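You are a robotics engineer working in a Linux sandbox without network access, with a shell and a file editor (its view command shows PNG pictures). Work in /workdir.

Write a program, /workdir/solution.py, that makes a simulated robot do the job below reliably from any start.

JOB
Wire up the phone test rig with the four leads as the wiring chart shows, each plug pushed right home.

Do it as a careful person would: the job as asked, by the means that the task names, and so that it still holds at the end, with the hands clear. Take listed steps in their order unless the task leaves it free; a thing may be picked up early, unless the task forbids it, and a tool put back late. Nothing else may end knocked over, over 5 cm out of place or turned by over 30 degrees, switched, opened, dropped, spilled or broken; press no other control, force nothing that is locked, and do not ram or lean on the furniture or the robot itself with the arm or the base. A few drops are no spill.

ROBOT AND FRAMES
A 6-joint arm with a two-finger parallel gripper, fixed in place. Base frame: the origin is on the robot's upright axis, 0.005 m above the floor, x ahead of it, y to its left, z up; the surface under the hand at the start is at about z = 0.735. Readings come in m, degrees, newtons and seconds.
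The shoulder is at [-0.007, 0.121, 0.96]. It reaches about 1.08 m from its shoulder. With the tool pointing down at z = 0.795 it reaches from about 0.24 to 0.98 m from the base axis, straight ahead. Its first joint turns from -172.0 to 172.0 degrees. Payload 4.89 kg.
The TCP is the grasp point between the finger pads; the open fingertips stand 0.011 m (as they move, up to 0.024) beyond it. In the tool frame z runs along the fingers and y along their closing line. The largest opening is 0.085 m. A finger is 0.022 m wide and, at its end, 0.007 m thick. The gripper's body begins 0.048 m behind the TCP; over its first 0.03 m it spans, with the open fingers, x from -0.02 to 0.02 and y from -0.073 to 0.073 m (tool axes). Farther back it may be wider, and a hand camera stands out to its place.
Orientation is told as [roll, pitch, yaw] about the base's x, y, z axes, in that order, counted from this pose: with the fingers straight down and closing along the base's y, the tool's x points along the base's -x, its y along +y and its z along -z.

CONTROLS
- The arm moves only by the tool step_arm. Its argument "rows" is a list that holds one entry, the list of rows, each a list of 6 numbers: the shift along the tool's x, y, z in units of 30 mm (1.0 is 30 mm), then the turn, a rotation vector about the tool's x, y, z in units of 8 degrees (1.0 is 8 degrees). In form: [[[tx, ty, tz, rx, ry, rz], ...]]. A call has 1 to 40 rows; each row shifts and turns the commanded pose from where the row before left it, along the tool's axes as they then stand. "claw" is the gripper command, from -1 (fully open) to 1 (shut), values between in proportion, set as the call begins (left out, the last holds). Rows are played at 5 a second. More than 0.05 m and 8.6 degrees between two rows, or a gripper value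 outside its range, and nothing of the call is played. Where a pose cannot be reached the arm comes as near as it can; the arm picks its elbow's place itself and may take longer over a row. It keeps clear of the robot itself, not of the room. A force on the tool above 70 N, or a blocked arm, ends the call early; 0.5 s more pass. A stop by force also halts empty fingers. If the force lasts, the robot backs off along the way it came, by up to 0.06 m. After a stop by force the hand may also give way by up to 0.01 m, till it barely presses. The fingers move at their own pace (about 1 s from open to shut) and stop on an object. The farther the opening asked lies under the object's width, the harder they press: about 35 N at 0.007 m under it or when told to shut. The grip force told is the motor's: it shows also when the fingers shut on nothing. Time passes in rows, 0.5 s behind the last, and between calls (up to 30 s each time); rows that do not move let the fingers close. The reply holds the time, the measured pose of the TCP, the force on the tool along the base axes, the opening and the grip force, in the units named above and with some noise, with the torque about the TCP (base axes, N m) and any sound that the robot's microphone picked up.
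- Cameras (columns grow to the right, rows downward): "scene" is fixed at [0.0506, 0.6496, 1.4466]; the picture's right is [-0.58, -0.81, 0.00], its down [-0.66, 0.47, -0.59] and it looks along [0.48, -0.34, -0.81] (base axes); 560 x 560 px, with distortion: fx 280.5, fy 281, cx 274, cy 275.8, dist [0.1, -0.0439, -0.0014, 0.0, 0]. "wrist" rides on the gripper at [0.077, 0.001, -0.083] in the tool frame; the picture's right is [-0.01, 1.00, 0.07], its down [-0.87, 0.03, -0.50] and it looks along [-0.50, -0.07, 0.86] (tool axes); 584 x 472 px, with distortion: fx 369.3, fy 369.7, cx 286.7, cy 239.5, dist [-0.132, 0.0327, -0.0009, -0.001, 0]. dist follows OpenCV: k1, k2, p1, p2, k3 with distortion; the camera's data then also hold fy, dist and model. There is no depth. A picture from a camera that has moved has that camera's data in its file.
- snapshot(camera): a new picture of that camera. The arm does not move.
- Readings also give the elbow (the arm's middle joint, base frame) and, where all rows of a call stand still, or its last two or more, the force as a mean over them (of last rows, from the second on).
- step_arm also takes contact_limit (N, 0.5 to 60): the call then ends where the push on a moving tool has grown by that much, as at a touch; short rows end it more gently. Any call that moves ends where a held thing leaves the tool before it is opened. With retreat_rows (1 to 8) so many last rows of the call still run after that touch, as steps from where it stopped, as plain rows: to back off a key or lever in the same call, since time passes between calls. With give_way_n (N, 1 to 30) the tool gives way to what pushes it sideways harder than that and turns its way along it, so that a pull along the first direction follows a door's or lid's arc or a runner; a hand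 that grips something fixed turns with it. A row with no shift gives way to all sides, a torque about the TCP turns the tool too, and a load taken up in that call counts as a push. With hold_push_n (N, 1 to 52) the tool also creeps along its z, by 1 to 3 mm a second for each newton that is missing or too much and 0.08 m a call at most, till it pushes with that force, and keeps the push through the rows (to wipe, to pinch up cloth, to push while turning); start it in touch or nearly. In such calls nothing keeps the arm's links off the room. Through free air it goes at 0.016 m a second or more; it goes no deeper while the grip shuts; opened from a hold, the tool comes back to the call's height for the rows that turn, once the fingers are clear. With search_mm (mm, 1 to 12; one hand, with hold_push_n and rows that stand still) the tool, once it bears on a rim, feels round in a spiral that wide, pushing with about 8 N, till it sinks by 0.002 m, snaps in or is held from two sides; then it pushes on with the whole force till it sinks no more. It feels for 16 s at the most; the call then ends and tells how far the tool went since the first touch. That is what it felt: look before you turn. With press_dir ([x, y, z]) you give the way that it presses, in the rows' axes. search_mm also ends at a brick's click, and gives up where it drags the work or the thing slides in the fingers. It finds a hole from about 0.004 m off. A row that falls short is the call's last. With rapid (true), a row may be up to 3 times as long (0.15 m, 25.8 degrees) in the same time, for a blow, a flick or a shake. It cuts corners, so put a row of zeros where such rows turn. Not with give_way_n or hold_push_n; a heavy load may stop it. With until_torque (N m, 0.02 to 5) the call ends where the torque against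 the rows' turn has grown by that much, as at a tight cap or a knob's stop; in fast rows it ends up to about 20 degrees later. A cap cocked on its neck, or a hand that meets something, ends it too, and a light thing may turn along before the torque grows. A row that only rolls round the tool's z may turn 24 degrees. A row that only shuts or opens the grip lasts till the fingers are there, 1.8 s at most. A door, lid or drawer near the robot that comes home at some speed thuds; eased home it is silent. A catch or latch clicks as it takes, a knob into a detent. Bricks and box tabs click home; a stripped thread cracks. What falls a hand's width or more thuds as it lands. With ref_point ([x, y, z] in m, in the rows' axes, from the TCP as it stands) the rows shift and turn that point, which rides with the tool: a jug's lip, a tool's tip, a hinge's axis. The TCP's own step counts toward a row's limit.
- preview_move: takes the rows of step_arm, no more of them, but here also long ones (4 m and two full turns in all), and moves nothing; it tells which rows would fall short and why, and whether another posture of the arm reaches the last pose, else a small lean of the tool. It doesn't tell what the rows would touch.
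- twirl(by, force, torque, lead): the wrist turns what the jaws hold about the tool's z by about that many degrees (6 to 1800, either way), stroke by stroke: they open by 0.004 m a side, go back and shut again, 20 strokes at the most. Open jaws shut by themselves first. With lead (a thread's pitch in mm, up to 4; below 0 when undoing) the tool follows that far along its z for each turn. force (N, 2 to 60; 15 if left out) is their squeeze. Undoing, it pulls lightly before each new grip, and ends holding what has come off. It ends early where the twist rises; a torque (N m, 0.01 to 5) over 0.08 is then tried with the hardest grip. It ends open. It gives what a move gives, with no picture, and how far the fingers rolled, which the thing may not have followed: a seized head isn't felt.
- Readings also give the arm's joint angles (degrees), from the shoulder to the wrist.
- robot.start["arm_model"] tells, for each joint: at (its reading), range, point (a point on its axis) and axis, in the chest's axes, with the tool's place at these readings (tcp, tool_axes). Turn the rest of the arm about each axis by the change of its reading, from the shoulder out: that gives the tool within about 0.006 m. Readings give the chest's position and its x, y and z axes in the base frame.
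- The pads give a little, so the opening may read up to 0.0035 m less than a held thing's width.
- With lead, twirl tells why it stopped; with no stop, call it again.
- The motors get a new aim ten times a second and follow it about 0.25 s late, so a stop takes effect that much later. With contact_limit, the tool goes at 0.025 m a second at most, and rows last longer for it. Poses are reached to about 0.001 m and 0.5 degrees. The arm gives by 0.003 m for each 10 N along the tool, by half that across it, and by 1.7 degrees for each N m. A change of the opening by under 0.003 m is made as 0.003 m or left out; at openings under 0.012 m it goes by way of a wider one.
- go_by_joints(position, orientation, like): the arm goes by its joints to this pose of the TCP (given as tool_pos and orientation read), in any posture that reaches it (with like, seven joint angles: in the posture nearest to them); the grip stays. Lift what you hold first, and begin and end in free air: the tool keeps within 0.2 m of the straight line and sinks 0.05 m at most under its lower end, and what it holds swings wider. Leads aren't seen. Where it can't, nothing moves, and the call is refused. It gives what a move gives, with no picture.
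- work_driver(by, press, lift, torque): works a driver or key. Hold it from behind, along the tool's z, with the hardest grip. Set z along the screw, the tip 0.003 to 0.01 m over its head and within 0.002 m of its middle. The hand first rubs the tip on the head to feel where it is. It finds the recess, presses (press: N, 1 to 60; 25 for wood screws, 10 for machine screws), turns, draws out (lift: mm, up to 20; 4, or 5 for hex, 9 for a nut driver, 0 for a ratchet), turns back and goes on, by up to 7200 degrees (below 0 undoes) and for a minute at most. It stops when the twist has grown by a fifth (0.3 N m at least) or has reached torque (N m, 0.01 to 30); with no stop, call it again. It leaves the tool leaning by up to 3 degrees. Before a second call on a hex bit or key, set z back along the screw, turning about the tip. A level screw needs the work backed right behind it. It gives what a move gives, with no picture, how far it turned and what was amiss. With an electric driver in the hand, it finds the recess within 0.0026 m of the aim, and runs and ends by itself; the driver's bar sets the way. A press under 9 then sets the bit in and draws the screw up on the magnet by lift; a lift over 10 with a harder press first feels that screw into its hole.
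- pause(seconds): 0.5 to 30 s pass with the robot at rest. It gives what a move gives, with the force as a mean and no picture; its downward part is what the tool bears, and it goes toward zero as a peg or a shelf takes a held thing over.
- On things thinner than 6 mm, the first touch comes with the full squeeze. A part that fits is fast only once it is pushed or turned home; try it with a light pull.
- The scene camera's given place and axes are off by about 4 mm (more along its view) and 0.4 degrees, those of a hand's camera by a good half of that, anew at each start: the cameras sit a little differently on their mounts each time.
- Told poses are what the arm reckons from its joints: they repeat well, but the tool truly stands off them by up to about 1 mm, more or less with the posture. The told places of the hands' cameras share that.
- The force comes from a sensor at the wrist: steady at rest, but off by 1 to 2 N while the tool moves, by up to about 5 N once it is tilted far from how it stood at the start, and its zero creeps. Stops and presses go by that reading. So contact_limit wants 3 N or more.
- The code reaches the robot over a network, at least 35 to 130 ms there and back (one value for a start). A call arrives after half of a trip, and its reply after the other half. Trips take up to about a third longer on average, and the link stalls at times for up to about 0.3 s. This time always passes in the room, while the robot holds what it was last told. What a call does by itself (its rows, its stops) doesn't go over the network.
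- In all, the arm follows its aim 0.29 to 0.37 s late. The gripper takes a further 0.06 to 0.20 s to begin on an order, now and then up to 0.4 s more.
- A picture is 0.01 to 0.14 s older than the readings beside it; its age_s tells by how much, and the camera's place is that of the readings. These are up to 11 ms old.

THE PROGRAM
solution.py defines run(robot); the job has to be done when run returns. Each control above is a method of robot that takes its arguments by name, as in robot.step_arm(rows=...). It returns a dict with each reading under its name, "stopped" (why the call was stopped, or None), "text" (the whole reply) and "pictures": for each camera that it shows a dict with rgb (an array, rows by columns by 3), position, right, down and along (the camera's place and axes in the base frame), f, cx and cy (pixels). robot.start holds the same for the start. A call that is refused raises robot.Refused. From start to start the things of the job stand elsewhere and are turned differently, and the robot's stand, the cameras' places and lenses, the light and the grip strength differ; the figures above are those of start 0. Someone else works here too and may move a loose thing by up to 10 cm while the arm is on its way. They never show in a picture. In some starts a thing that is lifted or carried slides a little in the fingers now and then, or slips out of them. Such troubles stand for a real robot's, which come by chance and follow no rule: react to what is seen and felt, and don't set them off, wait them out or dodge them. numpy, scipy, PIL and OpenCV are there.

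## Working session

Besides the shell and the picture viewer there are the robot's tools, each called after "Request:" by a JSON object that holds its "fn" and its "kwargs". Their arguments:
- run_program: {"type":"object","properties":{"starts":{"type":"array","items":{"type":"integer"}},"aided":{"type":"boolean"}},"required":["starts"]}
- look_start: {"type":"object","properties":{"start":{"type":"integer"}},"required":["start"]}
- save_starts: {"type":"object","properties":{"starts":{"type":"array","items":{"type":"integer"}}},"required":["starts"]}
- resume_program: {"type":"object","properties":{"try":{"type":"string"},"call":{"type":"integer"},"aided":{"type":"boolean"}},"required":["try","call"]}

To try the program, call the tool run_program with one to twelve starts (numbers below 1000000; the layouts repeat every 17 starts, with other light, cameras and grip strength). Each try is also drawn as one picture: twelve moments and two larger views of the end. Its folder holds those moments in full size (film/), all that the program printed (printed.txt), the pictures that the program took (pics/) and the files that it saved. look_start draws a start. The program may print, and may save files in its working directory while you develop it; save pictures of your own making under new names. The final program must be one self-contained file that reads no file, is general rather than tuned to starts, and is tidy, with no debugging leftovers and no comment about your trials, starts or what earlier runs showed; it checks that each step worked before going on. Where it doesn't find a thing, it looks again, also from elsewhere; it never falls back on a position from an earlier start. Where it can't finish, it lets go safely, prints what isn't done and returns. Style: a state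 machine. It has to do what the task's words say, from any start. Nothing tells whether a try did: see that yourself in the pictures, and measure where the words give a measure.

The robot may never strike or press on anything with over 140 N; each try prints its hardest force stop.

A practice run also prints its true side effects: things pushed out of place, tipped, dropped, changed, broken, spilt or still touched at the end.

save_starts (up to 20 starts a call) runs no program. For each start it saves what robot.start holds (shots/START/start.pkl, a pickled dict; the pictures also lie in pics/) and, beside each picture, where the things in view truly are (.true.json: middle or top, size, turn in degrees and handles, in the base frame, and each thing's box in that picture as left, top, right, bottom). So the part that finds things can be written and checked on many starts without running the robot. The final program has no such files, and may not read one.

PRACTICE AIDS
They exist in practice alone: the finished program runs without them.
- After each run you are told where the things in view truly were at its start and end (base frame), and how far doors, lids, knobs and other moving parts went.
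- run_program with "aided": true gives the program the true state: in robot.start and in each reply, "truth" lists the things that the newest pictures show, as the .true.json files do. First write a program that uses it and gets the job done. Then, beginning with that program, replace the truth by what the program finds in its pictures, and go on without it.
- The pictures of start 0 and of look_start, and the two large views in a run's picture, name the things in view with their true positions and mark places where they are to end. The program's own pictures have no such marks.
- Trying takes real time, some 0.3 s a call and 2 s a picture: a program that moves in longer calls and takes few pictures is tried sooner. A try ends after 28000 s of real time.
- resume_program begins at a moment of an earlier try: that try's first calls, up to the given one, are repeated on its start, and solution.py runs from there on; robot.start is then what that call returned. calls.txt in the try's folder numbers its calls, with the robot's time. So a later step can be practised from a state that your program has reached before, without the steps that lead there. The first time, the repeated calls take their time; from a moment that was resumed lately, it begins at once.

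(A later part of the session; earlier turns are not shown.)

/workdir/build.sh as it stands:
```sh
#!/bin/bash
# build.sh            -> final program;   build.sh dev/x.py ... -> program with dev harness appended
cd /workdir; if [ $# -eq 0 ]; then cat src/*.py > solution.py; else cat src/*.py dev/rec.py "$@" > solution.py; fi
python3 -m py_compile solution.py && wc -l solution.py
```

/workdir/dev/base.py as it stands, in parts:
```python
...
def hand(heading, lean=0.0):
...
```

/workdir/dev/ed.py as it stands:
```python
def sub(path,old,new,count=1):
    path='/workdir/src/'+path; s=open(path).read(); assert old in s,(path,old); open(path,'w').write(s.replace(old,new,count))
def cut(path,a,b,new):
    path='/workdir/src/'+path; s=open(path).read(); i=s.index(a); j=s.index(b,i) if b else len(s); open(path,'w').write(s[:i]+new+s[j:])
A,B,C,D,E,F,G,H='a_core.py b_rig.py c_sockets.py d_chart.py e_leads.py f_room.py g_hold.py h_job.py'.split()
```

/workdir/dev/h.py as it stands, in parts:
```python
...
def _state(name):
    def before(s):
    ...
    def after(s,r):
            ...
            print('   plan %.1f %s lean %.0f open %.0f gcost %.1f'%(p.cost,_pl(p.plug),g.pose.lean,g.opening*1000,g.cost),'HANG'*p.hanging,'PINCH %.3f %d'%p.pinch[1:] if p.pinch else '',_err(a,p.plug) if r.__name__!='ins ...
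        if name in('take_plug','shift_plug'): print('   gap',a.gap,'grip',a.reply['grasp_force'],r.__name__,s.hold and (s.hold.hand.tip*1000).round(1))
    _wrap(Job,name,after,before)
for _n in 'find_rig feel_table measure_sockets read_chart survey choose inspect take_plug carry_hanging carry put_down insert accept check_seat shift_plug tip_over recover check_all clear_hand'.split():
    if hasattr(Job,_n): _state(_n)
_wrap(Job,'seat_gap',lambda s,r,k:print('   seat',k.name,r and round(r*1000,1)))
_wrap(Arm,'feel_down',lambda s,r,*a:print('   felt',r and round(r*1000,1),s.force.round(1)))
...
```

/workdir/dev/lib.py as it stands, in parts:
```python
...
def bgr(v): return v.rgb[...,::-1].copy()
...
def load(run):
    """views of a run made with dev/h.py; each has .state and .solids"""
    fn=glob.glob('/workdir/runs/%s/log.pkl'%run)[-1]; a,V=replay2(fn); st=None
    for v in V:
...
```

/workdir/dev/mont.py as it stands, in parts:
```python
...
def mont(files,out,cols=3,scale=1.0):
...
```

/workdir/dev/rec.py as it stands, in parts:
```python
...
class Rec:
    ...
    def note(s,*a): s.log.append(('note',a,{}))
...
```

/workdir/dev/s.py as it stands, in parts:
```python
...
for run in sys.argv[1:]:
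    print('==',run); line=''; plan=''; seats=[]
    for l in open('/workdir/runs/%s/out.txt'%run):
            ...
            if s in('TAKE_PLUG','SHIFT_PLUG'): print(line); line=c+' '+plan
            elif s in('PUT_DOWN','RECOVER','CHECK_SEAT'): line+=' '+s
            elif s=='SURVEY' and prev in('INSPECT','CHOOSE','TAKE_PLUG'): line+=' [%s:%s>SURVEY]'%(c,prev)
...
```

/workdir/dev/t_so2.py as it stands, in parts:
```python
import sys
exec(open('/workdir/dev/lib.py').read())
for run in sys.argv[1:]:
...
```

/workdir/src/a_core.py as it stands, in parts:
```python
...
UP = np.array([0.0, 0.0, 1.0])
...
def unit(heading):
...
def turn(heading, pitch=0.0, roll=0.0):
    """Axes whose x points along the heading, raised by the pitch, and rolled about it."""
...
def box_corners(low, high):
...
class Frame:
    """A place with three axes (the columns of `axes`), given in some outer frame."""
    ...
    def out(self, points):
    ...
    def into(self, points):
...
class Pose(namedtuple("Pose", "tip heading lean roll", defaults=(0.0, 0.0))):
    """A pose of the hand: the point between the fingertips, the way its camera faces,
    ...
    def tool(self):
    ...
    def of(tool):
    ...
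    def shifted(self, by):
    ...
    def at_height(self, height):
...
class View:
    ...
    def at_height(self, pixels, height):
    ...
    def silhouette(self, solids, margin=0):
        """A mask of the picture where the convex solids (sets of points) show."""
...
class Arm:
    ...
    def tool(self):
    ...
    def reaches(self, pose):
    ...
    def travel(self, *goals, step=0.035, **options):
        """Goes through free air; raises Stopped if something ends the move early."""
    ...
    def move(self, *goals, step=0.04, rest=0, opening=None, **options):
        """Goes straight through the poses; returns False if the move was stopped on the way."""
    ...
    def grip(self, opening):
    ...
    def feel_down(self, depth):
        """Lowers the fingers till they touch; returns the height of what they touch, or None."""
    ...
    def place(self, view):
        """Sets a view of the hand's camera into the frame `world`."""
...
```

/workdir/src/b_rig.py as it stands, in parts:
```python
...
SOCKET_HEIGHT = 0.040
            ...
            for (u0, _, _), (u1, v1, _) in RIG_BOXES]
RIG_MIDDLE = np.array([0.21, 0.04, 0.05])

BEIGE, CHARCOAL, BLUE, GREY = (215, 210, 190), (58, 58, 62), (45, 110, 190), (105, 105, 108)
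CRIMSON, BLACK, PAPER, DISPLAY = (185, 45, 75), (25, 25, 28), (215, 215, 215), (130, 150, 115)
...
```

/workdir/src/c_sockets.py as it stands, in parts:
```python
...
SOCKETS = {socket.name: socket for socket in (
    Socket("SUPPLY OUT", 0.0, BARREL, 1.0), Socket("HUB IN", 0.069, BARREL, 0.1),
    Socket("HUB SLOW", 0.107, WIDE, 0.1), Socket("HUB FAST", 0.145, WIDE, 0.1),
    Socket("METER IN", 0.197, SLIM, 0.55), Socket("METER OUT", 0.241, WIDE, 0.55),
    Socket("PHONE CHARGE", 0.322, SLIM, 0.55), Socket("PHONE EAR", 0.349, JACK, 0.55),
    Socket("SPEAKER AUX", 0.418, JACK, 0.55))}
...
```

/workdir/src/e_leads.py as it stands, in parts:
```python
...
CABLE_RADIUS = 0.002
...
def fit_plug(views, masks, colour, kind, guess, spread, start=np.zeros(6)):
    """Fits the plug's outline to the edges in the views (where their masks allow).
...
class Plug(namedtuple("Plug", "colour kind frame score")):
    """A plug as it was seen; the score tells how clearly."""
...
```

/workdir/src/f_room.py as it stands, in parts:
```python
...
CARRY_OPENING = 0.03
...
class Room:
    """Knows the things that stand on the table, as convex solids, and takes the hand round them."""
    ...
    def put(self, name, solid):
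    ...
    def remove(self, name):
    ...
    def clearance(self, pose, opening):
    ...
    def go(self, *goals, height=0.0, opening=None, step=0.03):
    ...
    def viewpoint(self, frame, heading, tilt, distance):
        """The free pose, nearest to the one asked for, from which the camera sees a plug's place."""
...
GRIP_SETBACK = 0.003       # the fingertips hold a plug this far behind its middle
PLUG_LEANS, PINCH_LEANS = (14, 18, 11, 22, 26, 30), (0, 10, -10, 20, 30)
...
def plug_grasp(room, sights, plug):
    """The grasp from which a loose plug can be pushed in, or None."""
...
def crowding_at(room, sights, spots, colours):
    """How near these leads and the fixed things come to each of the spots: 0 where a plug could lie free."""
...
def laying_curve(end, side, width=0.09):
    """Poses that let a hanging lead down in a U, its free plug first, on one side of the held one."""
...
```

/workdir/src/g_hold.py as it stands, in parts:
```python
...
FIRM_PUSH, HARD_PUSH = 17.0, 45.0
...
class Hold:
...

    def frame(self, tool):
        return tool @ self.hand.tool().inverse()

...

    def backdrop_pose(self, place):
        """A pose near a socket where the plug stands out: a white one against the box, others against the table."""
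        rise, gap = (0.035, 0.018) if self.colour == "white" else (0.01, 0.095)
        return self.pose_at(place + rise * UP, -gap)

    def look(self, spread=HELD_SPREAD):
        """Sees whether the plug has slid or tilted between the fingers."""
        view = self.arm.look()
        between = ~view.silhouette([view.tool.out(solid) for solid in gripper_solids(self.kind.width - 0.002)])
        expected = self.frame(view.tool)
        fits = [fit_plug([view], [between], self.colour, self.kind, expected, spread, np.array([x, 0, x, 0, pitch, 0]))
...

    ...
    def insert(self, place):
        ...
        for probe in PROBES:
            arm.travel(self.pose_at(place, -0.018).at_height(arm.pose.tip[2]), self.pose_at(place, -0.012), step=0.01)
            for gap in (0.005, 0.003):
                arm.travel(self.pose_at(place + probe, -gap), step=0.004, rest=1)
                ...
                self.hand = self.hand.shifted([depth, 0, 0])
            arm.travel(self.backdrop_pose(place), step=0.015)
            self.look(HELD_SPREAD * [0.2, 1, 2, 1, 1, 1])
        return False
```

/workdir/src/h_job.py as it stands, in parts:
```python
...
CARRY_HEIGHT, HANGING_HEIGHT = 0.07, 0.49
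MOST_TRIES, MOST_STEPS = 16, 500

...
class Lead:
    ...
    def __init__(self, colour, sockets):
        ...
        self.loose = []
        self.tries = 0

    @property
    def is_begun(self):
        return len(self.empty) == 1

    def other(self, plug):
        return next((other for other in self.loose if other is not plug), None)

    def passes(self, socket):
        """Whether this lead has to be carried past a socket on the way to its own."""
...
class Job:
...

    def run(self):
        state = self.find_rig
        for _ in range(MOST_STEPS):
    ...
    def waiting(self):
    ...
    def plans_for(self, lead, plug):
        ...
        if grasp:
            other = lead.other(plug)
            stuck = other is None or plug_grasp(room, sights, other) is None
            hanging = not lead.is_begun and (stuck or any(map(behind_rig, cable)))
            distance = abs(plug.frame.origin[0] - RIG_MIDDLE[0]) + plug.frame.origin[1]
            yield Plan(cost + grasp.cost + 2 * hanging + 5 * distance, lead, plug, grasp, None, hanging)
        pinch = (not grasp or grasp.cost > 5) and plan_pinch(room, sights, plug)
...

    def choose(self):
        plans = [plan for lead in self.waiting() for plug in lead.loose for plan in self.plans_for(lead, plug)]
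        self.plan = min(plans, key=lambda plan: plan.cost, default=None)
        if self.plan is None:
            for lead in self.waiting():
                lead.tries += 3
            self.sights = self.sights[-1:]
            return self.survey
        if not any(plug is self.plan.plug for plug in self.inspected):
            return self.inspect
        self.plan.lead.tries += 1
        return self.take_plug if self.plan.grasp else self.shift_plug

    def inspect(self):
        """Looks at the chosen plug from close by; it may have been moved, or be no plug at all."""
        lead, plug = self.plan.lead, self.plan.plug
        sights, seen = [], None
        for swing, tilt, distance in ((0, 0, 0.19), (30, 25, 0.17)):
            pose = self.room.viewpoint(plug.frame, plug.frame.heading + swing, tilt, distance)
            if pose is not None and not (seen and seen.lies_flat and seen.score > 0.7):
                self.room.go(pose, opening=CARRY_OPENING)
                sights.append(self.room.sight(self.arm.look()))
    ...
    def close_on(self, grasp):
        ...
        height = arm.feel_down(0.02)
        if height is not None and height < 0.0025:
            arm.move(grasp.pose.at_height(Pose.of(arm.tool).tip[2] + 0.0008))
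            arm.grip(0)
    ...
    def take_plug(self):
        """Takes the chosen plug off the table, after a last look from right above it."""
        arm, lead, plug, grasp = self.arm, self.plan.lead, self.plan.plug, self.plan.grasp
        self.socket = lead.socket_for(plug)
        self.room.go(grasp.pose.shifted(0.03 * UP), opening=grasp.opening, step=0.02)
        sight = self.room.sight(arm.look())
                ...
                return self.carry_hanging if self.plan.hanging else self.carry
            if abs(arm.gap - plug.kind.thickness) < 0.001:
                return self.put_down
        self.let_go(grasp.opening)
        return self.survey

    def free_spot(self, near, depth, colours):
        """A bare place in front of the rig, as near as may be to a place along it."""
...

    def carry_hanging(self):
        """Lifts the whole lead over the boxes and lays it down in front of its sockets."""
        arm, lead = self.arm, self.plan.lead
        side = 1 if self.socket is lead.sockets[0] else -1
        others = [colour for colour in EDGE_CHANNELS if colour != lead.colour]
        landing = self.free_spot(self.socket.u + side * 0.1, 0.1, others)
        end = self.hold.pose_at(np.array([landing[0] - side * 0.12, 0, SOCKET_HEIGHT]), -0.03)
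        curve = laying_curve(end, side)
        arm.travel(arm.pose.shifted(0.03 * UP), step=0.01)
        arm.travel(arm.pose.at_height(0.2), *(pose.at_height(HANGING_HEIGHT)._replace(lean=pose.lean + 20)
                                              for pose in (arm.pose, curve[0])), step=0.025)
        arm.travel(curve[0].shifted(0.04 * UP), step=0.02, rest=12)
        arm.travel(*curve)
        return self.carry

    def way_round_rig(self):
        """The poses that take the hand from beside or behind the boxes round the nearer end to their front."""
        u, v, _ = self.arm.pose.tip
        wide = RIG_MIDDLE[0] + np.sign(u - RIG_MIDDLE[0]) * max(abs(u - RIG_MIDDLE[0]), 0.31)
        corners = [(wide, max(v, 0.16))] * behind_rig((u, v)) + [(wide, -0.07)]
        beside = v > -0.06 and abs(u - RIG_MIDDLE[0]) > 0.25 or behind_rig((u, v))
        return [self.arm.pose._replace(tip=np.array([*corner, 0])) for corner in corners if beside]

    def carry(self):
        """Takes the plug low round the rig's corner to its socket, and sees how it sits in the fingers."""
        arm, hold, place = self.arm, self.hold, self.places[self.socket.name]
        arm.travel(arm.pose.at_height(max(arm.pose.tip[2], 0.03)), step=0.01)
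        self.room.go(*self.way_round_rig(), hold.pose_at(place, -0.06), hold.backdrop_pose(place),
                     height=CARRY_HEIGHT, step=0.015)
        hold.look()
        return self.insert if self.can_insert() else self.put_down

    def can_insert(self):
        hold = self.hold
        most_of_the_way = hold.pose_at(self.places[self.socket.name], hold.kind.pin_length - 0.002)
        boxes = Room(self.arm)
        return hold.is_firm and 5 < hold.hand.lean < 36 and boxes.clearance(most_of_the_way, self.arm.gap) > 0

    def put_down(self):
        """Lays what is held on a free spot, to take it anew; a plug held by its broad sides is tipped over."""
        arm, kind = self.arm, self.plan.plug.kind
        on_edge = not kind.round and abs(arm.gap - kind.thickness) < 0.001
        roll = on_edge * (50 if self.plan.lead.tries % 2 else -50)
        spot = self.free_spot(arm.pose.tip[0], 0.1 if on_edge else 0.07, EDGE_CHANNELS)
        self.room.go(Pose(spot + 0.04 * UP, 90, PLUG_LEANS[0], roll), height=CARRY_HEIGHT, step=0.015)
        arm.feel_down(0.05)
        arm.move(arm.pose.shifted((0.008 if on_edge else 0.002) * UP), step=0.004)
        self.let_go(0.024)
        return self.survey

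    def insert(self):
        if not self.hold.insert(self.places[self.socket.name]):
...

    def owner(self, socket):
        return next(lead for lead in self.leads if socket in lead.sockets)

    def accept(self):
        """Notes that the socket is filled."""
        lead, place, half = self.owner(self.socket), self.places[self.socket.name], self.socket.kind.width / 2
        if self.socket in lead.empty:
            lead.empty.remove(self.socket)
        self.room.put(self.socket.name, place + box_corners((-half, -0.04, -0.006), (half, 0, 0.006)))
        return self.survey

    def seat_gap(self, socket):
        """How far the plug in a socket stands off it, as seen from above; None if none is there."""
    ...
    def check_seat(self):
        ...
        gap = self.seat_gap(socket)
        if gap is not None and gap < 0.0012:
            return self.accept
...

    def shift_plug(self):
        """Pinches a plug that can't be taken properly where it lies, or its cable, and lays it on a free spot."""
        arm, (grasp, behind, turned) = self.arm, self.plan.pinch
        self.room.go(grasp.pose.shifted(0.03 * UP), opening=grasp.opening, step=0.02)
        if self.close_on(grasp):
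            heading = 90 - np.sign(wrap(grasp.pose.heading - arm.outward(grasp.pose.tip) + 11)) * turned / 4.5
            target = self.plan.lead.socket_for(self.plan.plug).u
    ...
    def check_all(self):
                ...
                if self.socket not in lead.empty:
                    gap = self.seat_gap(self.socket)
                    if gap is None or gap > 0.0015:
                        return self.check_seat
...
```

View /workdir/v/a.png

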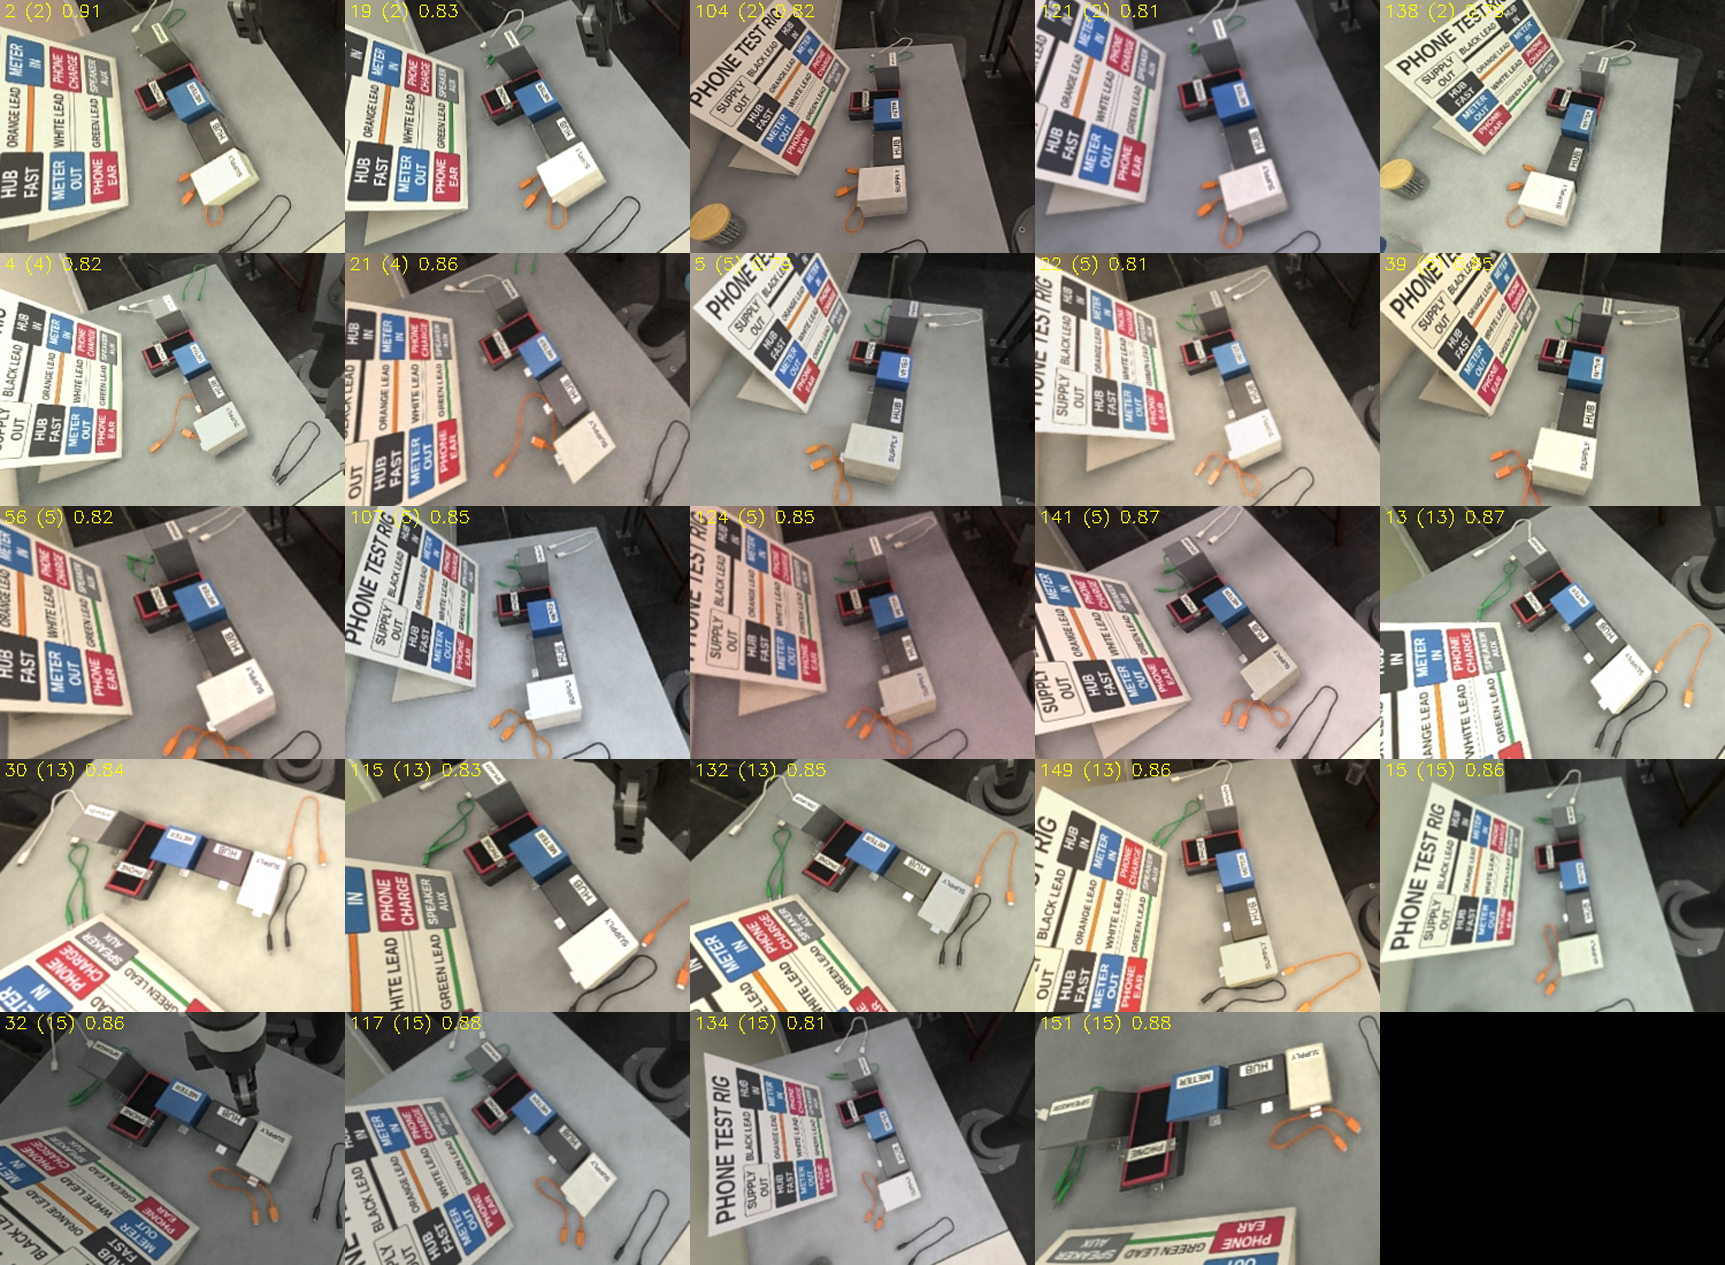

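```bash
cd /workdir
python3 - <<'E'
exec(open('dev/ed.py').read())
# backdrop
cut(G,"    def backdrop_pose(","    def look(",'''    def backdrop_pose(self, place):
        """A pose where the plug stands out: a white one against the phone's screen, others against the table."""
        pose = self.pose_at(place + 0.01 * UP, -0.095)
        if self.colour != "white":
            return pose
        plug = self.frame(pose.tool()).origin
        ray = plug - pose.tool().out(self.arm.mount.origin)
        return pose.shifted(PHONE_SCREEN + 0.045 * ray / ray[2] - plug)

''')
sub(B,"RIG_MIDDLE = np.array([0.21, 0.04, 0.05])\n","RIG_MIDDLE = np.array([0.21, 0.04, 0.05])\nPHONE_SCREEN = np.array([0.322, 0.032, 0.047])\n")
sub(G,"""            arm.travel(self.pose_at(place, -0.018).at_height(arm.pose.tip[2]), self.pose_at(place, -0.012), step=0.01)
""","""            before = self.pose_at(place, -0.018).at_height(arm.pose.tip[2])
            arm.travel(before.shifted([arm.pose.tip[0] - place[0], 0, 0]), before, self.pose_at(place, -0.012), step=0.01)
""")
sub(G,"""            arm.travel(self.backdrop_pose(place), step=0.015)
""","""            backdrop = self.backdrop_pose(place)
            arm.travel(*(arm.pose.shifted((backdrop.tip - arm.pose.tip) * axes) for axes in (UP, [1, 0, 1])),
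                       backdrop, step=0.015)
""")
# leads
sub(H,"""    def passes(self, socket):""","""    def partner(self, socket):
        return self.sockets[socket is self.sockets[0]]

    def side(self, socket):
        \"\"\"1 if the lead's other socket is to the right of this one, else -1.\"\"\"
        return np.sign(self.partner(socket).u - socket.u)

    def passes(self, socket):""")
sub(H,"""            other = lead.other(plug)
            stuck = other is None or plug_grasp(room, sights, other) is None
            hanging = not lead.is_begun and (stuck or any(map(behind_rig, cable)))
""","""            other, socket = lead.other(plug), lead.socket_for(plug)
            trails = other and (other.frame.origin[0] - socket.u) * lead.side(socket) > 0 and plug_grasp(room, sights, other)
            hanging = not lead.is_begun and (not trails or any(map(behind_rig, cable)))
""")
sub(H,"""        self.plan.lead.tries += 1
        return self.take_plug""","""        self.plan.lead.tries += 1
        self.socket = self.plan.lead.socket_for(self.plan.plug)
        return self.take_plug""")
sub(H,"""        arm, lead, plug, grasp = self.arm, self.plan.lead, self.plan.plug, self.plan.grasp
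        self.socket = lead.socket_for(plug)
""","""        arm, plug, grasp = self.arm, self.plan.plug, self.plan.grasp
""")
sub(H,"""            if abs(arm.gap - plug.kind.thickness) < 0.001:
                return self.put_down
""","""            if self.hold.is_rolled:
                return self.put_down
""")
sub(G,"""    def frame(self, tool):""","""    @property
    def is_rolled(self):
        \"\"\"Whether a flat plug is held by its broad sides or across its corners.\"\"\"
        kind = self.kind
        fits = kind.thickness - 0.001 < self.arm.gap < np.hypot(kind.width, kind.thickness) + 0.0005
        return fits and not kind.round and not self.is_firm

    def frame(self, tool):""")
cut(H,"    def free_spot(","    def way_round_rig(",'''    def carry_hanging(self):
        """Lifts the whole lead over the boxes and lays it down in front of its sockets."""
        arm, lead = self.arm, self.plan.lead
        side = lead.side(self.socket)
        spots = np.array([[self.socket.u + side * 0.1 + shift, -0.1, 0.003] for shift in np.arange(-0.1, 0.101, 0.01)])
        costs = self.crowding(spots) + 2 * np.abs(spots[:, 0] - spots[:, 0].mean())
        end = self.hold.pose_at(np.array([spots[costs.argmin(), 0] - side * 0.12, 0, SOCKET_HEIGHT]), -0.045)
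        curve = laying_curve(end, side)
        arm.travel(arm.pose.shifted(0.03 * UP), step=0.01)
        arm.travel(arm.pose.at_height(0.2), *(pose.at_height(HANGING_HEIGHT)._replace(lean=pose.lean + 20)
                                              for pose in (arm.pose, curve[0])), step=0.025)
        arm.travel(curve[0].shifted(0.04 * UP), step=0.02, rest=12)
        arm.travel(*curve)
        return self.carry

    def crowding(self, spots):
        """How near the other leads and the fixed things come to each of the spots."""
        others = [lead.colour for lead in self.leads if lead is not self.plan.lead]
        return crowding_at(self.room, self.sights, spots, others)

    def landing(self, hand):
        """The pose that lays the chosen plug where it can be taken well; `hand` is the hand's pose in its frame.

        A lead keeps its bend: half plugged in, it lies flat only on one side, as a rule that of its empty socket.
        """
        lead, socket = self.plan.lead, self.socket
        if lead.is_begun:
            side = lead.side(socket) * (1 if lead.tries % 7 == 6 else -1)
            near = socket.u
            lines = [(lead.partner(socket).u + side * gap, 90 - side * 330 * gap) for gap in np.arange(0.045, 0.19, 0.01)]
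        else:
            near = self.arm.pose.tip[0]
            lines = [(u, 90) for u in np.arange(-0.13, 0.54, 0.01)]
        choices = []
        for depth in (0.09, 0.12):
            spots = np.array([[u, -depth, 0.003] for u, _ in lines])
            costs = self.crowding(spots) + 2 * np.abs(spots[:, 0] - near) + 3 * depth
            choices += [(cost + abs(swing) / 150, spot, heading + swing)
                        for cost, spot, (_, heading) in zip(costs, spots, lines) for swing in range(-75, 76, 25)]
        for _, spot, heading in sorted(choices, key=lambda choice: choice[0]):
            pose = Pose(spot + turn(heading) @ hand.tip, heading + hand.heading, hand.lean).at_height(0.006)
            takings = [Pose(spot, heading + swing, PLUG_LEANS[0]) for swing in (-25, 25)]
            if all(self.arm.reaches(p) and self.room.clearance(p, CARRY_OPENING) > 0.005
                   for p in [pose, pose.at_height(CARRY_HEIGHT), *takings]):
                break
        return pose

''')
cut(H,"    def put_down(","    def insert(",'''    def put_down(self):
        """Lays what is held on a free spot, to take it anew; a rolled plug that won't fall flat is tipped over."""
        arm, lead = self.arm, self.plan.lead
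        rolled = bool(self.hold and self.hold.is_rolled)
        end = self.landing(Pose(np.zeros(3), 0, PLUG_LEANS[0]))._replace(roll=rolled * (0, 50, -50)[lead.tips % 3])
        lead.tips += rolled
        self.room.go(*self.way_round_rig(), end.at_height(0.04), height=CARRY_HEIGHT, step=0.015)
        arm.feel_down(0.05)
        arm.move(arm.pose.shifted((0.01 if rolled else 0.002) * UP), step=0.004)
        self.let_go(0.026)
        return self.survey

''')
sub(H,"        self.tries = 0\n","        self.tries = self.tips = 0\n")
cut(H,"        if self.close_on(grasp):\n            heading = 90","        self.let_go(grasp.opening)\n        return self.survey\n\n    def recover",'''        self.hold = None
        if self.close_on(grasp):
            end = self.landing(Pose(np.array([-behind, 0, 0]), turned, grasp.pose.lean / 2))
            lift = 0.4 * behind * unit(end.heading - turned) + (0.02 + 0.8 * behind) * UP
            parting = end.shifted([0.05 * lead.side(self.socket) * (not lead.is_begun), 0, 0.008])
            self.room.go(*self.way_round_rig(), parting.shifted(lift), height=max(lift[2], 0.05), step=0.012)
            arm.travel(parting, end.at_height(parting.tip[2]), end, step=0.008)
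''')
sub(H,"arm, (grasp, behind, turned) = self.arm, self.plan.pinch","arm, lead, (grasp, behind, turned) = self.arm, self.plan.lead, self.plan.pinch")
sub(H,"[(wide, -0.07)]","[(wide, -0.11)]")
sub(H,"hold.pose_at(place, -0.06), hold.backdrop_pose(place),","hold.pose_at(place, -0.095), hold.backdrop_pose(place),")
sub(H,"gap < 0.0012:","gap < SEAT_PLAY:")
sub(H,"gap > 0.0015:","gap > SEAT_PLAY:")
sub(H,"MOST_TRIES, MOST_STEPS","SEAT_PLAY = 0.0018         # a plug that is home seems to stand off by less than this\nMOST_TRIES, MOST_STEPS")
E
cat > dev/mk_resume.py <<'E'
# mk_resume.py RUN CALL [state] -> dev/xr.py ; then ./build.sh dev/h.py dev/xr.py
import sys
exec(open('/workdir/dev/lib.py').read())
run,call=sys.argv[1],int(sys.argv[2]); log=pickle.load(open('/workdir/runs/%s/log.pkl'%run,'rb')); c=0
for n,kw,r in log:
    if n not in('note','start'): c+=1
    if c>call: break
    if n=='note' and kw[0]=='state': st=kw
L=lambda x:repr(np.asarray(x).tolist())
open('/workdir/dev/xr.py','w').write('''
def _restore(s):
    a=s.arm; a.world=Frame(%s,%s); a.mount_error=Frame(%s,%s)
    a.robot.note('rig',a.world.origin,a.world.axes); a.robot.note('mount',a.mount_error.origin,a.mount_error.axes)
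    s.places={n:np.array([k.u,0,SOCKET_HEIGHT]) for n,k in SOCKETS.items()}
    for k,v in %r.items(): s.room.put(k,np.array(v))
    s.leads=[Lead(*r) for r in (('black',('SUPPLY OUT','HUB IN')),('orange',('HUB FAST','METER IN')),('white',('METER OUT','PHONE CHARGE')),('green',('PHONE EAR','SPEAKER AUX')))]
    for l in s.leads:
        l.empty=[k for k in l.sockets if k.name not in s.room.solids]
        if %r and l.colour not in %r: l.tries=99
    if %r: s.check_all=s.clear_hand
    return s.survey
Job.find_rig=_restore
'''%(*map(L,st[2:6]),{k:v.tolist() for k,v in st[6].items() if isinstance(k,str)},*[sys.argv[3:]]*3))
E
python3 dev/mk_resume.py 016_start13 183 white && ./build.sh dev/h.py dev/xr.py
```

```text
1896 solution.py
```

Request:
{"fn": "resume_program", "kwargs": {"try": "016_start13", "call": 183, "aided": true}}

```text
start 13: the program ran to its end; ended at 832 s after 240 calls; force stops 0; side effects: none; picture: runs/018_start13/film.png
truly, at the start (base frame, m): black lead middle [0.409, 0.64, 0.736]; black barrel plug middle [0.457, 0.719, 0.739], turned -21.0 degrees; black barrel plug middle [0.496, 0.705, 0.739], turned -21.0 degrees; orange lead middle [0.27, 0.502, 0.735]; orange wide plug middle [0.291, 0.619, 0.738], turned -16.0 degrees; orange slim plug middle [0.36, 0.552, 0.737], turned -33.0 degrees; white lead middle [0.865, 0.137, 0.735]; white wide plug middle [0.84, 0.232, 0.738], turned -39.0 degrees; white slim plug middle [0.962, 0.219, 0.737], turned -42.0 degrees; green lead middle [0.849, 0.322, 0.736]; green jack plug middle [0.878, 0.427, 0.738], turned 11.0 degrees; green jack plug middle [0.87, 0.399, 0.741], turned -48.0 degrees
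truly, at the end (base frame, m): black lead middle [0.409, 0.64, 0.736]; black barrel plug middle [0.457, 0.719, 0.739], turned -21.0 degrees; black barrel plug middle [0.496, 0.705, 0.739], turned -21.0 degrees; orange lead middle [0.445, 0.354, 0.754]; orange wide plug middle [0.502, 0.439, 0.773], turned -46.0 degrees; orange slim plug middle [0.537, 0.401, 0.772], turned -46.0 degrees; white lead middle [0.55, 0.316, 0.739]; white wide plug middle [0.539, 0.288, 0.738], turned 111.0 degrees; white slim plug middle [0.593, 0.3, 0.74], turned -94.0 degrees; green lead middle [0.849, 0.322, 0.736]; green jack plug middle [0.878, 0.427, 0.738], turned 11.0 degrees; green jack plug middle [0.87, 0.399, 0.741], turned -47.0 degrees
left ['SUPPLY OUT', 'HUB IN', 'METER OUT', 'PHONE EAR', 'SPEAKER AUX'] tries [99, 99, 16, 99] cpu 23
```

```bash
cd /workdir; python3 dev/s.py 018_start13; grep -E "gap|PUT_D|TAKE|SHIFT|STOP" runs/018_start13/out.txt | cut -c1-80 | head -40; python3 - <<'E'
exec(open('/workdir/dev/lib.py').read())
ims=[]
a,V=load('018_start13')
last=None
for v in V:
    if v.state!=last and v.state in('inspect','survey'):
        im=bgr(v); cv2.putText(im,str(v.call),(3,24),0,0.9,(0,255,255),2); ims.append(im)
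    last=v.state
mont(ims[:12],'v/a.png',4,0.62)
E
```

```text
== 018_start13
14 t391 TAKE_PLUG
   gap 0.0112 grip 27.0 put_down [-3.3 -0.  -6.2]
21 t403 PUT_DOWN
42 t453 TAKE_PLUG
   gap 0.0256 grip 0.0 survey [-3.3 -0.  -6.2]
64 t497 TAKE_PLUG
   gap 0.0108 grip 27.1 put_down [-3.9  0.  -7.3]
71 t509 PUT_DOWN
84 t538 TAKE_PLUG
   gap 0.0108 grip 26.1 put_down [-1.5  0.  -5.4]
91 t550 PUT_DOWN
102 t576 SHIFT_PLUG
   gap 0.026 grip 0.1 survey None
117 t610 TAKE_PLUG
   gap 0.026 grip 0.1 survey None
129 t631 TAKE_PLUG
   gap 0.026 grip 0.0 survey None
141 t651 SHIFT_PLUG
   gap 0.0123 grip 0.0 survey None
152 t671 SHIFT_PLUG
   gap 0.0123 grip 0.1 survey None
163 t691 TAKE_PLUG
   gap 0.026 grip 0.1 survey None
175 t711 SHIFT_PLUG
   gap 0.012 grip 0.1 survey None
186 t730 TAKE_PLUG
   gap 0.0253 grip 0.1 survey None
198 t751 SHIFT_PLUG
   gap 0.0127 grip 0.0 survey None
209 t770 SHIFT_PLUG
   gap 0.0123 grip 0.1 survey None
220 t790 TAKE_PLUG
   gap 0.0256 grip 0.1 survey None
232 t811 SHIFT_PLUG
   gap 0.012 grip 0.0 survey NoneTraceback (most recent call last):
  File "/workdir/dev/s.py", line 15, in <module>
    elif s=='SURVEY' and prev in('INSPECT','CHOOSE','TAKE_PLUG'): line+=' [%s:%s>SURVEY]'%(c,prev)
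                         ^^^^
NameError: name 'prev' is not defined
```

View /workdir/v/a.png

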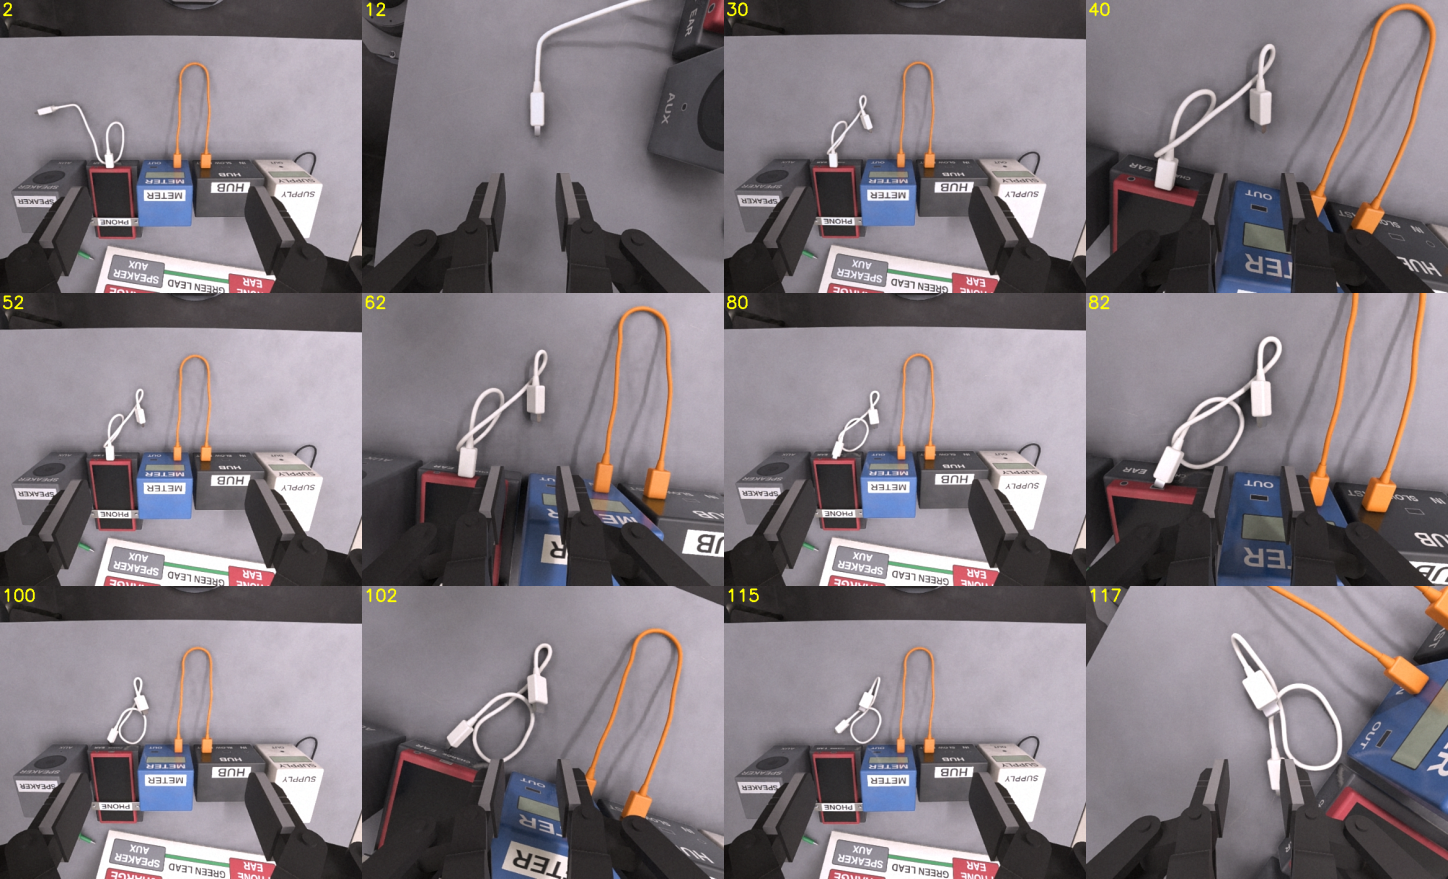

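```bash
cd /workdir && sed -i "s/line=''; plan=''; seats=\[\]/line=''; plan=''; seats=[]; prev=''/; s/elif s in('PUT_DOWN','RECOVER','CHECK_SEAT')/elif s in('PUT_DOWN','RECOVER','CHECK_SEAT','UNPLUG')/" dev/s.py && python3 dev/s.py 018_start13
```

```text
== 018_start13

14 wh-w(441,-102,8)h12 r91 l13  PUT_DOWN felt3.3
42 wh-w(261,-78,12)h105 r62 s0.71 l9 g15.0  felt3.2 [50:TAKE_PLUG>SURVEY]
64 wh-w(267,-77,12)h96 p-6 r62 s0.70 l8 g21.0  felt2.3 PUT_DOWN
84 wh-w(248,-74,15)h99 p13 r109 l27 g15.0  felt2.2 PUT_DOWN
102 wh-w(265,-87,6)h112 l-10 g16.4 P0.000 180 felt1.8
117 wh-w(260,-92,6)h63 g15.0  felt2.6 [125:TAKE_PLUG>SURVEY]
129 wh-w(264,-96,6)h61 g21.0  felt2.6 [137:TAKE_PLUG>SURVEY]
141 wh-w(264,-96,5)h60 g15.7 P0.033 0 felt3.4
152 wh-w(268,-96,5)h61 g17.6 P0.048 0 felt3.6
163 wh-w(270,-95,5)h62 g27.0  felt2.8 [171:TAKE_PLUG>SURVEY]
175 wh-w(270,-95,5)h62 g21.7 P0.033 0 felt3.4
186 wh-w(273,-94,5)h64 g27.0  felt3.1 [194:TAKE_PLUG>SURVEY]
198 wh-w(273,-94,5)h64 g23.6 P0.048 0 felt3.3
209 wh-w(274,-94,5)h65 g21.7 P0.033 0 felt3.3
220 wh-w(277,-93,5)h66 g27.0  felt2.8 [228:TAKE_PLUG>SURVEY]
232 wh-w(277,-93,5)h67 g23.5 P0.053 180 felt3.3 Not done: the black lead isn't home in SUPPLY OUT. Not done: the black lead isn't home in HUB IN. Not done: the white lead isn't home in METER OUT. Not done: the green lead isn't home in PHONE EAR. Not done: the green lead isn't home in SPEAKER AUX.
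seats 
```

```bash
cd /workdir
python3 - <<'E'
exec(open('dev/ed.py').read())
sub(H,"        self.tries = self.tips = 0\n","        self.tries = 0\n        self.fumbles = 0           # tries at the second plug\n        self.restarts = 0\n")
sub(H,"""    def run(self):
        state = self.find_rig""","""    @property
    def lead(self):
        \"\"\"The lead that is being worked on.\"\"\"
        return next(lead for lead in self.leads if self.socket in lead.sockets)

    def run(self):
        state = self.find_rig""")
cut(H,"    def owner(self","    def accept(","")
sub(H,"""            yield Plan(cost + grasp.cost + 2 * hanging + 5 * distance, lead,""","""            yield Plan(cost + grasp.cost + 2 * hanging + 5 * distance + 16 * plug.is_rolled, lead,""")
sub(E,"""    @property
    def lies_flat(self):
        upright = self.kind.round or abs(self.frame.axes[2, 2]) > 0.93
        return upright and abs""","""    @property
    def is_rolled(self):
        return not self.kind.round and abs(self.frame.axes[2, 1]) > 0.36

    @property
    def lies_flat(self):
        return not self.is_rolled and abs""")
cut(H,"    def choose(self):","    def inspect(",'''    def choose(self):
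        """Picks the easiest plug; a half plugged lead whose other end gives too much trouble is begun anew."""
        leads = self.waiting()
        plans = [plan for lead in leads for plug in lead.loose for plan in self.plans_for(lead, plug)]
        self.plan = plan = min(plans, key=lambda plan: plan.cost, default=None)
        if plan and not any(plug is plan.plug for plug in self.inspected):
            return self.inspect
        for lead in [plan.lead] if plan else leads:
            trouble = (plan.cost - lead.tries if plan else 12) + 4 * lead.fumbles
            lead.tries += 1 if plan else 2
            lead.fumbles += 1
            if lead.is_begun and trouble > 15:
                self.socket = lead.partner(lead.empty[0])
                return self.unplug
        if plan is None:
            self.sights = self.sights[-1:]
            return self.survey
        self.socket = plan.lead.socket_for(plan.plug)
        return self.take_plug if plan.grasp else self.shift_plug

''')
sub(H,"""        if height is not None and height < 0.0025:
            arm.move(grasp.pose.at_height(Pose.of(arm.tool).tip[2] + 0.0008))""","""        if height is not None and height < 2 * CABLE_RADIUS:
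            arm.move(grasp.pose.at_height(Pose.of(arm.tool).tip[2] + 0.0008))""")
sub(H,"""            if self.hold.is_rolled:
                return self.put_down
""","""            if self.hold.is_rolled and not self.lead.is_begun:
                return self.put_down
""")
sub(H,"""        arm, lead = self.arm, self.plan.lead
        side = lead.side(self.socket)
""","""        arm, lead = self.arm, self.lead
        side = lead.side(self.socket) * (-1 if lead.restarts == 2 else 1)      # upside down, it bends the other way
""")
sub(H,"if lead is not self.plan.lead]","if lead is not self.lead]")
sub(H,"it lies flat only on one side, as a rule that of its empty socket.","it lies flat only on the side of its empty socket.")
sub(H,"""        lead, socket = self.plan.lead, self.socket
        if lead.is_begun:
            side = lead.side(socket) * (1 if lead.tries % 7 == 6 else -1)
            near = socket.u
""","""        lead, socket = self.lead, self.socket
        if lead.is_begun:
            near, side = socket.u, -lead.side(socket)
""")
cut(H,"    def put_down(","        self.room.go(*self.way_round_rig(), end.at_height(0.04)",'''    def put_down(self):
        """Lays what is held on a free spot, to take it anew; a rolled plug is tipped over."""
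        arm, rolled = self.arm, bool(self.hold and self.hold.is_rolled)
        end = self.landing(Pose(np.zeros(3), 0, PLUG_LEANS[0]))._replace(roll=rolled * 50 * (-1) ** self.lead.tries)
''')
sub(H,"""        lead, place, half = self.owner(self.socket), self.places[self.socket.name], self.socket.kind.width / 2
        if self.socket in lead.empty:
            lead.empty.remove(self.socket)
        self.room.put(self.socket.name, place + box_corners((-half, -0.04, -0.006), (half, 0, 0.006)))
        return self.survey
""","""        lead, place, half = self.lead, self.places[self.socket.name], self.socket.kind.width / 2
        lead.empty, lead.fumbles = [socket for socket in lead.empty if socket is not self.socket], 0
        self.room.put(self.socket.name, place + box_corners((-half, -0.04, -0.006), (half, 0, 0.006)))
        return self.survey

    def note_empty(self):
        self.lead.empty = [socket for socket in self.lead.sockets if socket is self.socket or socket in self.lead.empty]
        self.room.remove(self.socket.name)
""")
cut(H,"    def seat_gap(","    def shift_plug(",'''    def seat_gap(self):
        """How far the plug in the socket stands off it, as seen from above; None if none is there."""
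        socket, boxes = self.socket, Room(self.arm)
        home = seat_frame(self.places[socket.name])
        for pose in filter(None, (boxes.viewpoint(home, 90, tilt, 0.19) for tilt in (8, 20))):
            self.room.go(pose, opening=CARRY_OPENING)
            view = self.arm.look()
            shown = view.clear & ~view.silhouette(boxes.solids.values() if socket.face_brightness < 0.3 else [])
            fits = [fit_plug([view], [shown], self.lead.colour, socket.kind, home, SEATED_SPREAD,
                             start=np.array([x, 0, 0, 0, 0, 0])) for x in (0, -1, -2)]
            frame, agreement = max(fits, key=lambda fit: fit[1])
            if agreement > 0.45:
                return -home.into(frame.origin)[0]
        return None

    def take_in_socket(self, gap):
        """Shuts the fingers on the plug that stands this far off its socket."""
        arm, kind = self.arm, self.socket.kind
        plug = Plug(self.lead.colour, kind, seat_frame(self.places[self.socket.name], gap), 1.0)
        pose = Pose(plug.frame.out([-GRIP_SETBACK, 0, -0.004]), 90, 17)
        self.room.go(pose.shifted([0, -0.006, 0.03]), opening=kind.width + 0.006, step=0.02)
        arm.travel(pose, step=0.004, rest=1)
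        arm.grip(0)
        self.hold = Hold(arm, plug)

    def check_seat(self):
        """Looks whether the plug is home; if it stands off, takes it again and pushes it on."""
        gap = self.seat_gap()
        if gap is not None and gap < SEAT_PLAY:
            return self.accept
        self.note_empty()
        self.lead.tries += 1
        if gap is None or self.lead.tries > MOST_TRIES:
            return self.survey
        self.take_in_socket(gap)
        self.hold.push(HARD_PUSH)
        self.leave_socket()
        return self.accept if self.hold.snapped else self.check_seat

    def unplug(self):
        """Pulls a lead's first plug out again, so that the lead can hang straight and be laid down anew."""
        gap = self.seat_gap()
        self.note_empty()
        if gap is None:
            self.sights = []
            return self.survey
        self.take_in_socket(gap * (gap > SEAT_PLAY))
        pulled = self.arm.move(self.arm.pose.shifted([0, -0.035, 0]), step=0.001)
        self.gripping = pulled and self.hold.is_firm
        if not self.gripping:
            self.leave_socket()
            return self.check_seat
        self.lead.restarts += 1
        return self.carry_hanging

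''')
sub(H,"self.arm, self.plan.lead, self.plan.pinch","self.arm, self.lead, self.plan.pinch")
sub(H,"gap = self.seat_gap(self.socket)","gap = self.seat_gap()")
s=open('dev/h.py').read()
s=s.replace("lambda s,r,k:print('   seat',k.name,","lambda s,r:print('   seat',s.socket.name,").replace("tip_over","unplug").replace("if name in('take_plug','shift_plug')","if name in('take_plug','shift_plug','unplug')")
open('dev/h.py','w').write(s)
E
grep -n "owner\|plan\.lead" src/h_job.py; ./build.sh dev/h.py dev/xr.py
```

```text
219:        for lead in [plan.lead] if plan else leads:
229:        self.socket = plan.lead.socket_for(plan.plug)
234:        lead, plug = self.plan.lead, self.plan.plug
1927 solution.py
```

Request:
{"fn": "resume_program", "kwargs": {"try": "016_start13", "call": 183, "aided": true}}

```text
start 13: the program ran to its end; ended at 2045 s after 737 calls; force stops 0; side effects: none; picture: runs/019_start13/film.png
truly, at the start (base frame, m): black lead middle [0.409, 0.64, 0.736]; black barrel plug middle [0.457, 0.719, 0.739], turned -21.0 degrees; black barrel plug middle [0.496, 0.705, 0.739], turned -21.0 degrees; orange lead middle [0.27, 0.502, 0.735]; orange wide plug middle [0.291, 0.619, 0.738], turned -16.0 degrees; orange slim plug middle [0.36, 0.552, 0.737], turned -33.0 degrees; white lead middle [0.865, 0.137, 0.735]; white wide plug middle [0.84, 0.232, 0.738], turned -39.0 degrees; white slim plug middle [0.962, 0.219, 0.737], turned -42.0 degrees; green lead middle [0.849, 0.322, 0.736]; green jack plug middle [0.878, 0.427, 0.738], turned 11.0 degrees; green jack plug middle [0.87, 0.399, 0.741], turned -48.0 degrees
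truly, at the end (base frame, m): black lead middle [0.409, 0.64, 0.736]; black barrel plug middle [0.457, 0.719, 0.739], turned -21.0 degrees; black barrel plug middle [0.496, 0.705, 0.739], turned -21.0 degrees; orange lead middle [0.446, 0.353, 0.754]; orange wide plug middle [0.502, 0.439, 0.773], turned -46.0 degrees; orange slim plug middle [0.537, 0.401, 0.772], turned -46.0 degrees; white lead middle [0.502, 0.252, 0.758]; white wide plug middle [0.449, 0.231, 0.742], turned 2.0 degrees; white slim plug middle [0.625, 0.311, 0.773], turned -46.0 degrees; green lead middle [0.849, 0.322, 0.736]; green jack plug middle [0.878, 0.427, 0.738], turned 11.0 degrees; green jack plug middle [0.87, 0.399, 0.741], turned -47.0 degrees
left ['SUPPLY OUT', 'HUB IN', 'METER OUT', 'PHONE EAR', 'SPEAKER AUX'] tries [99, 99, 16, 99] cpu 76
```

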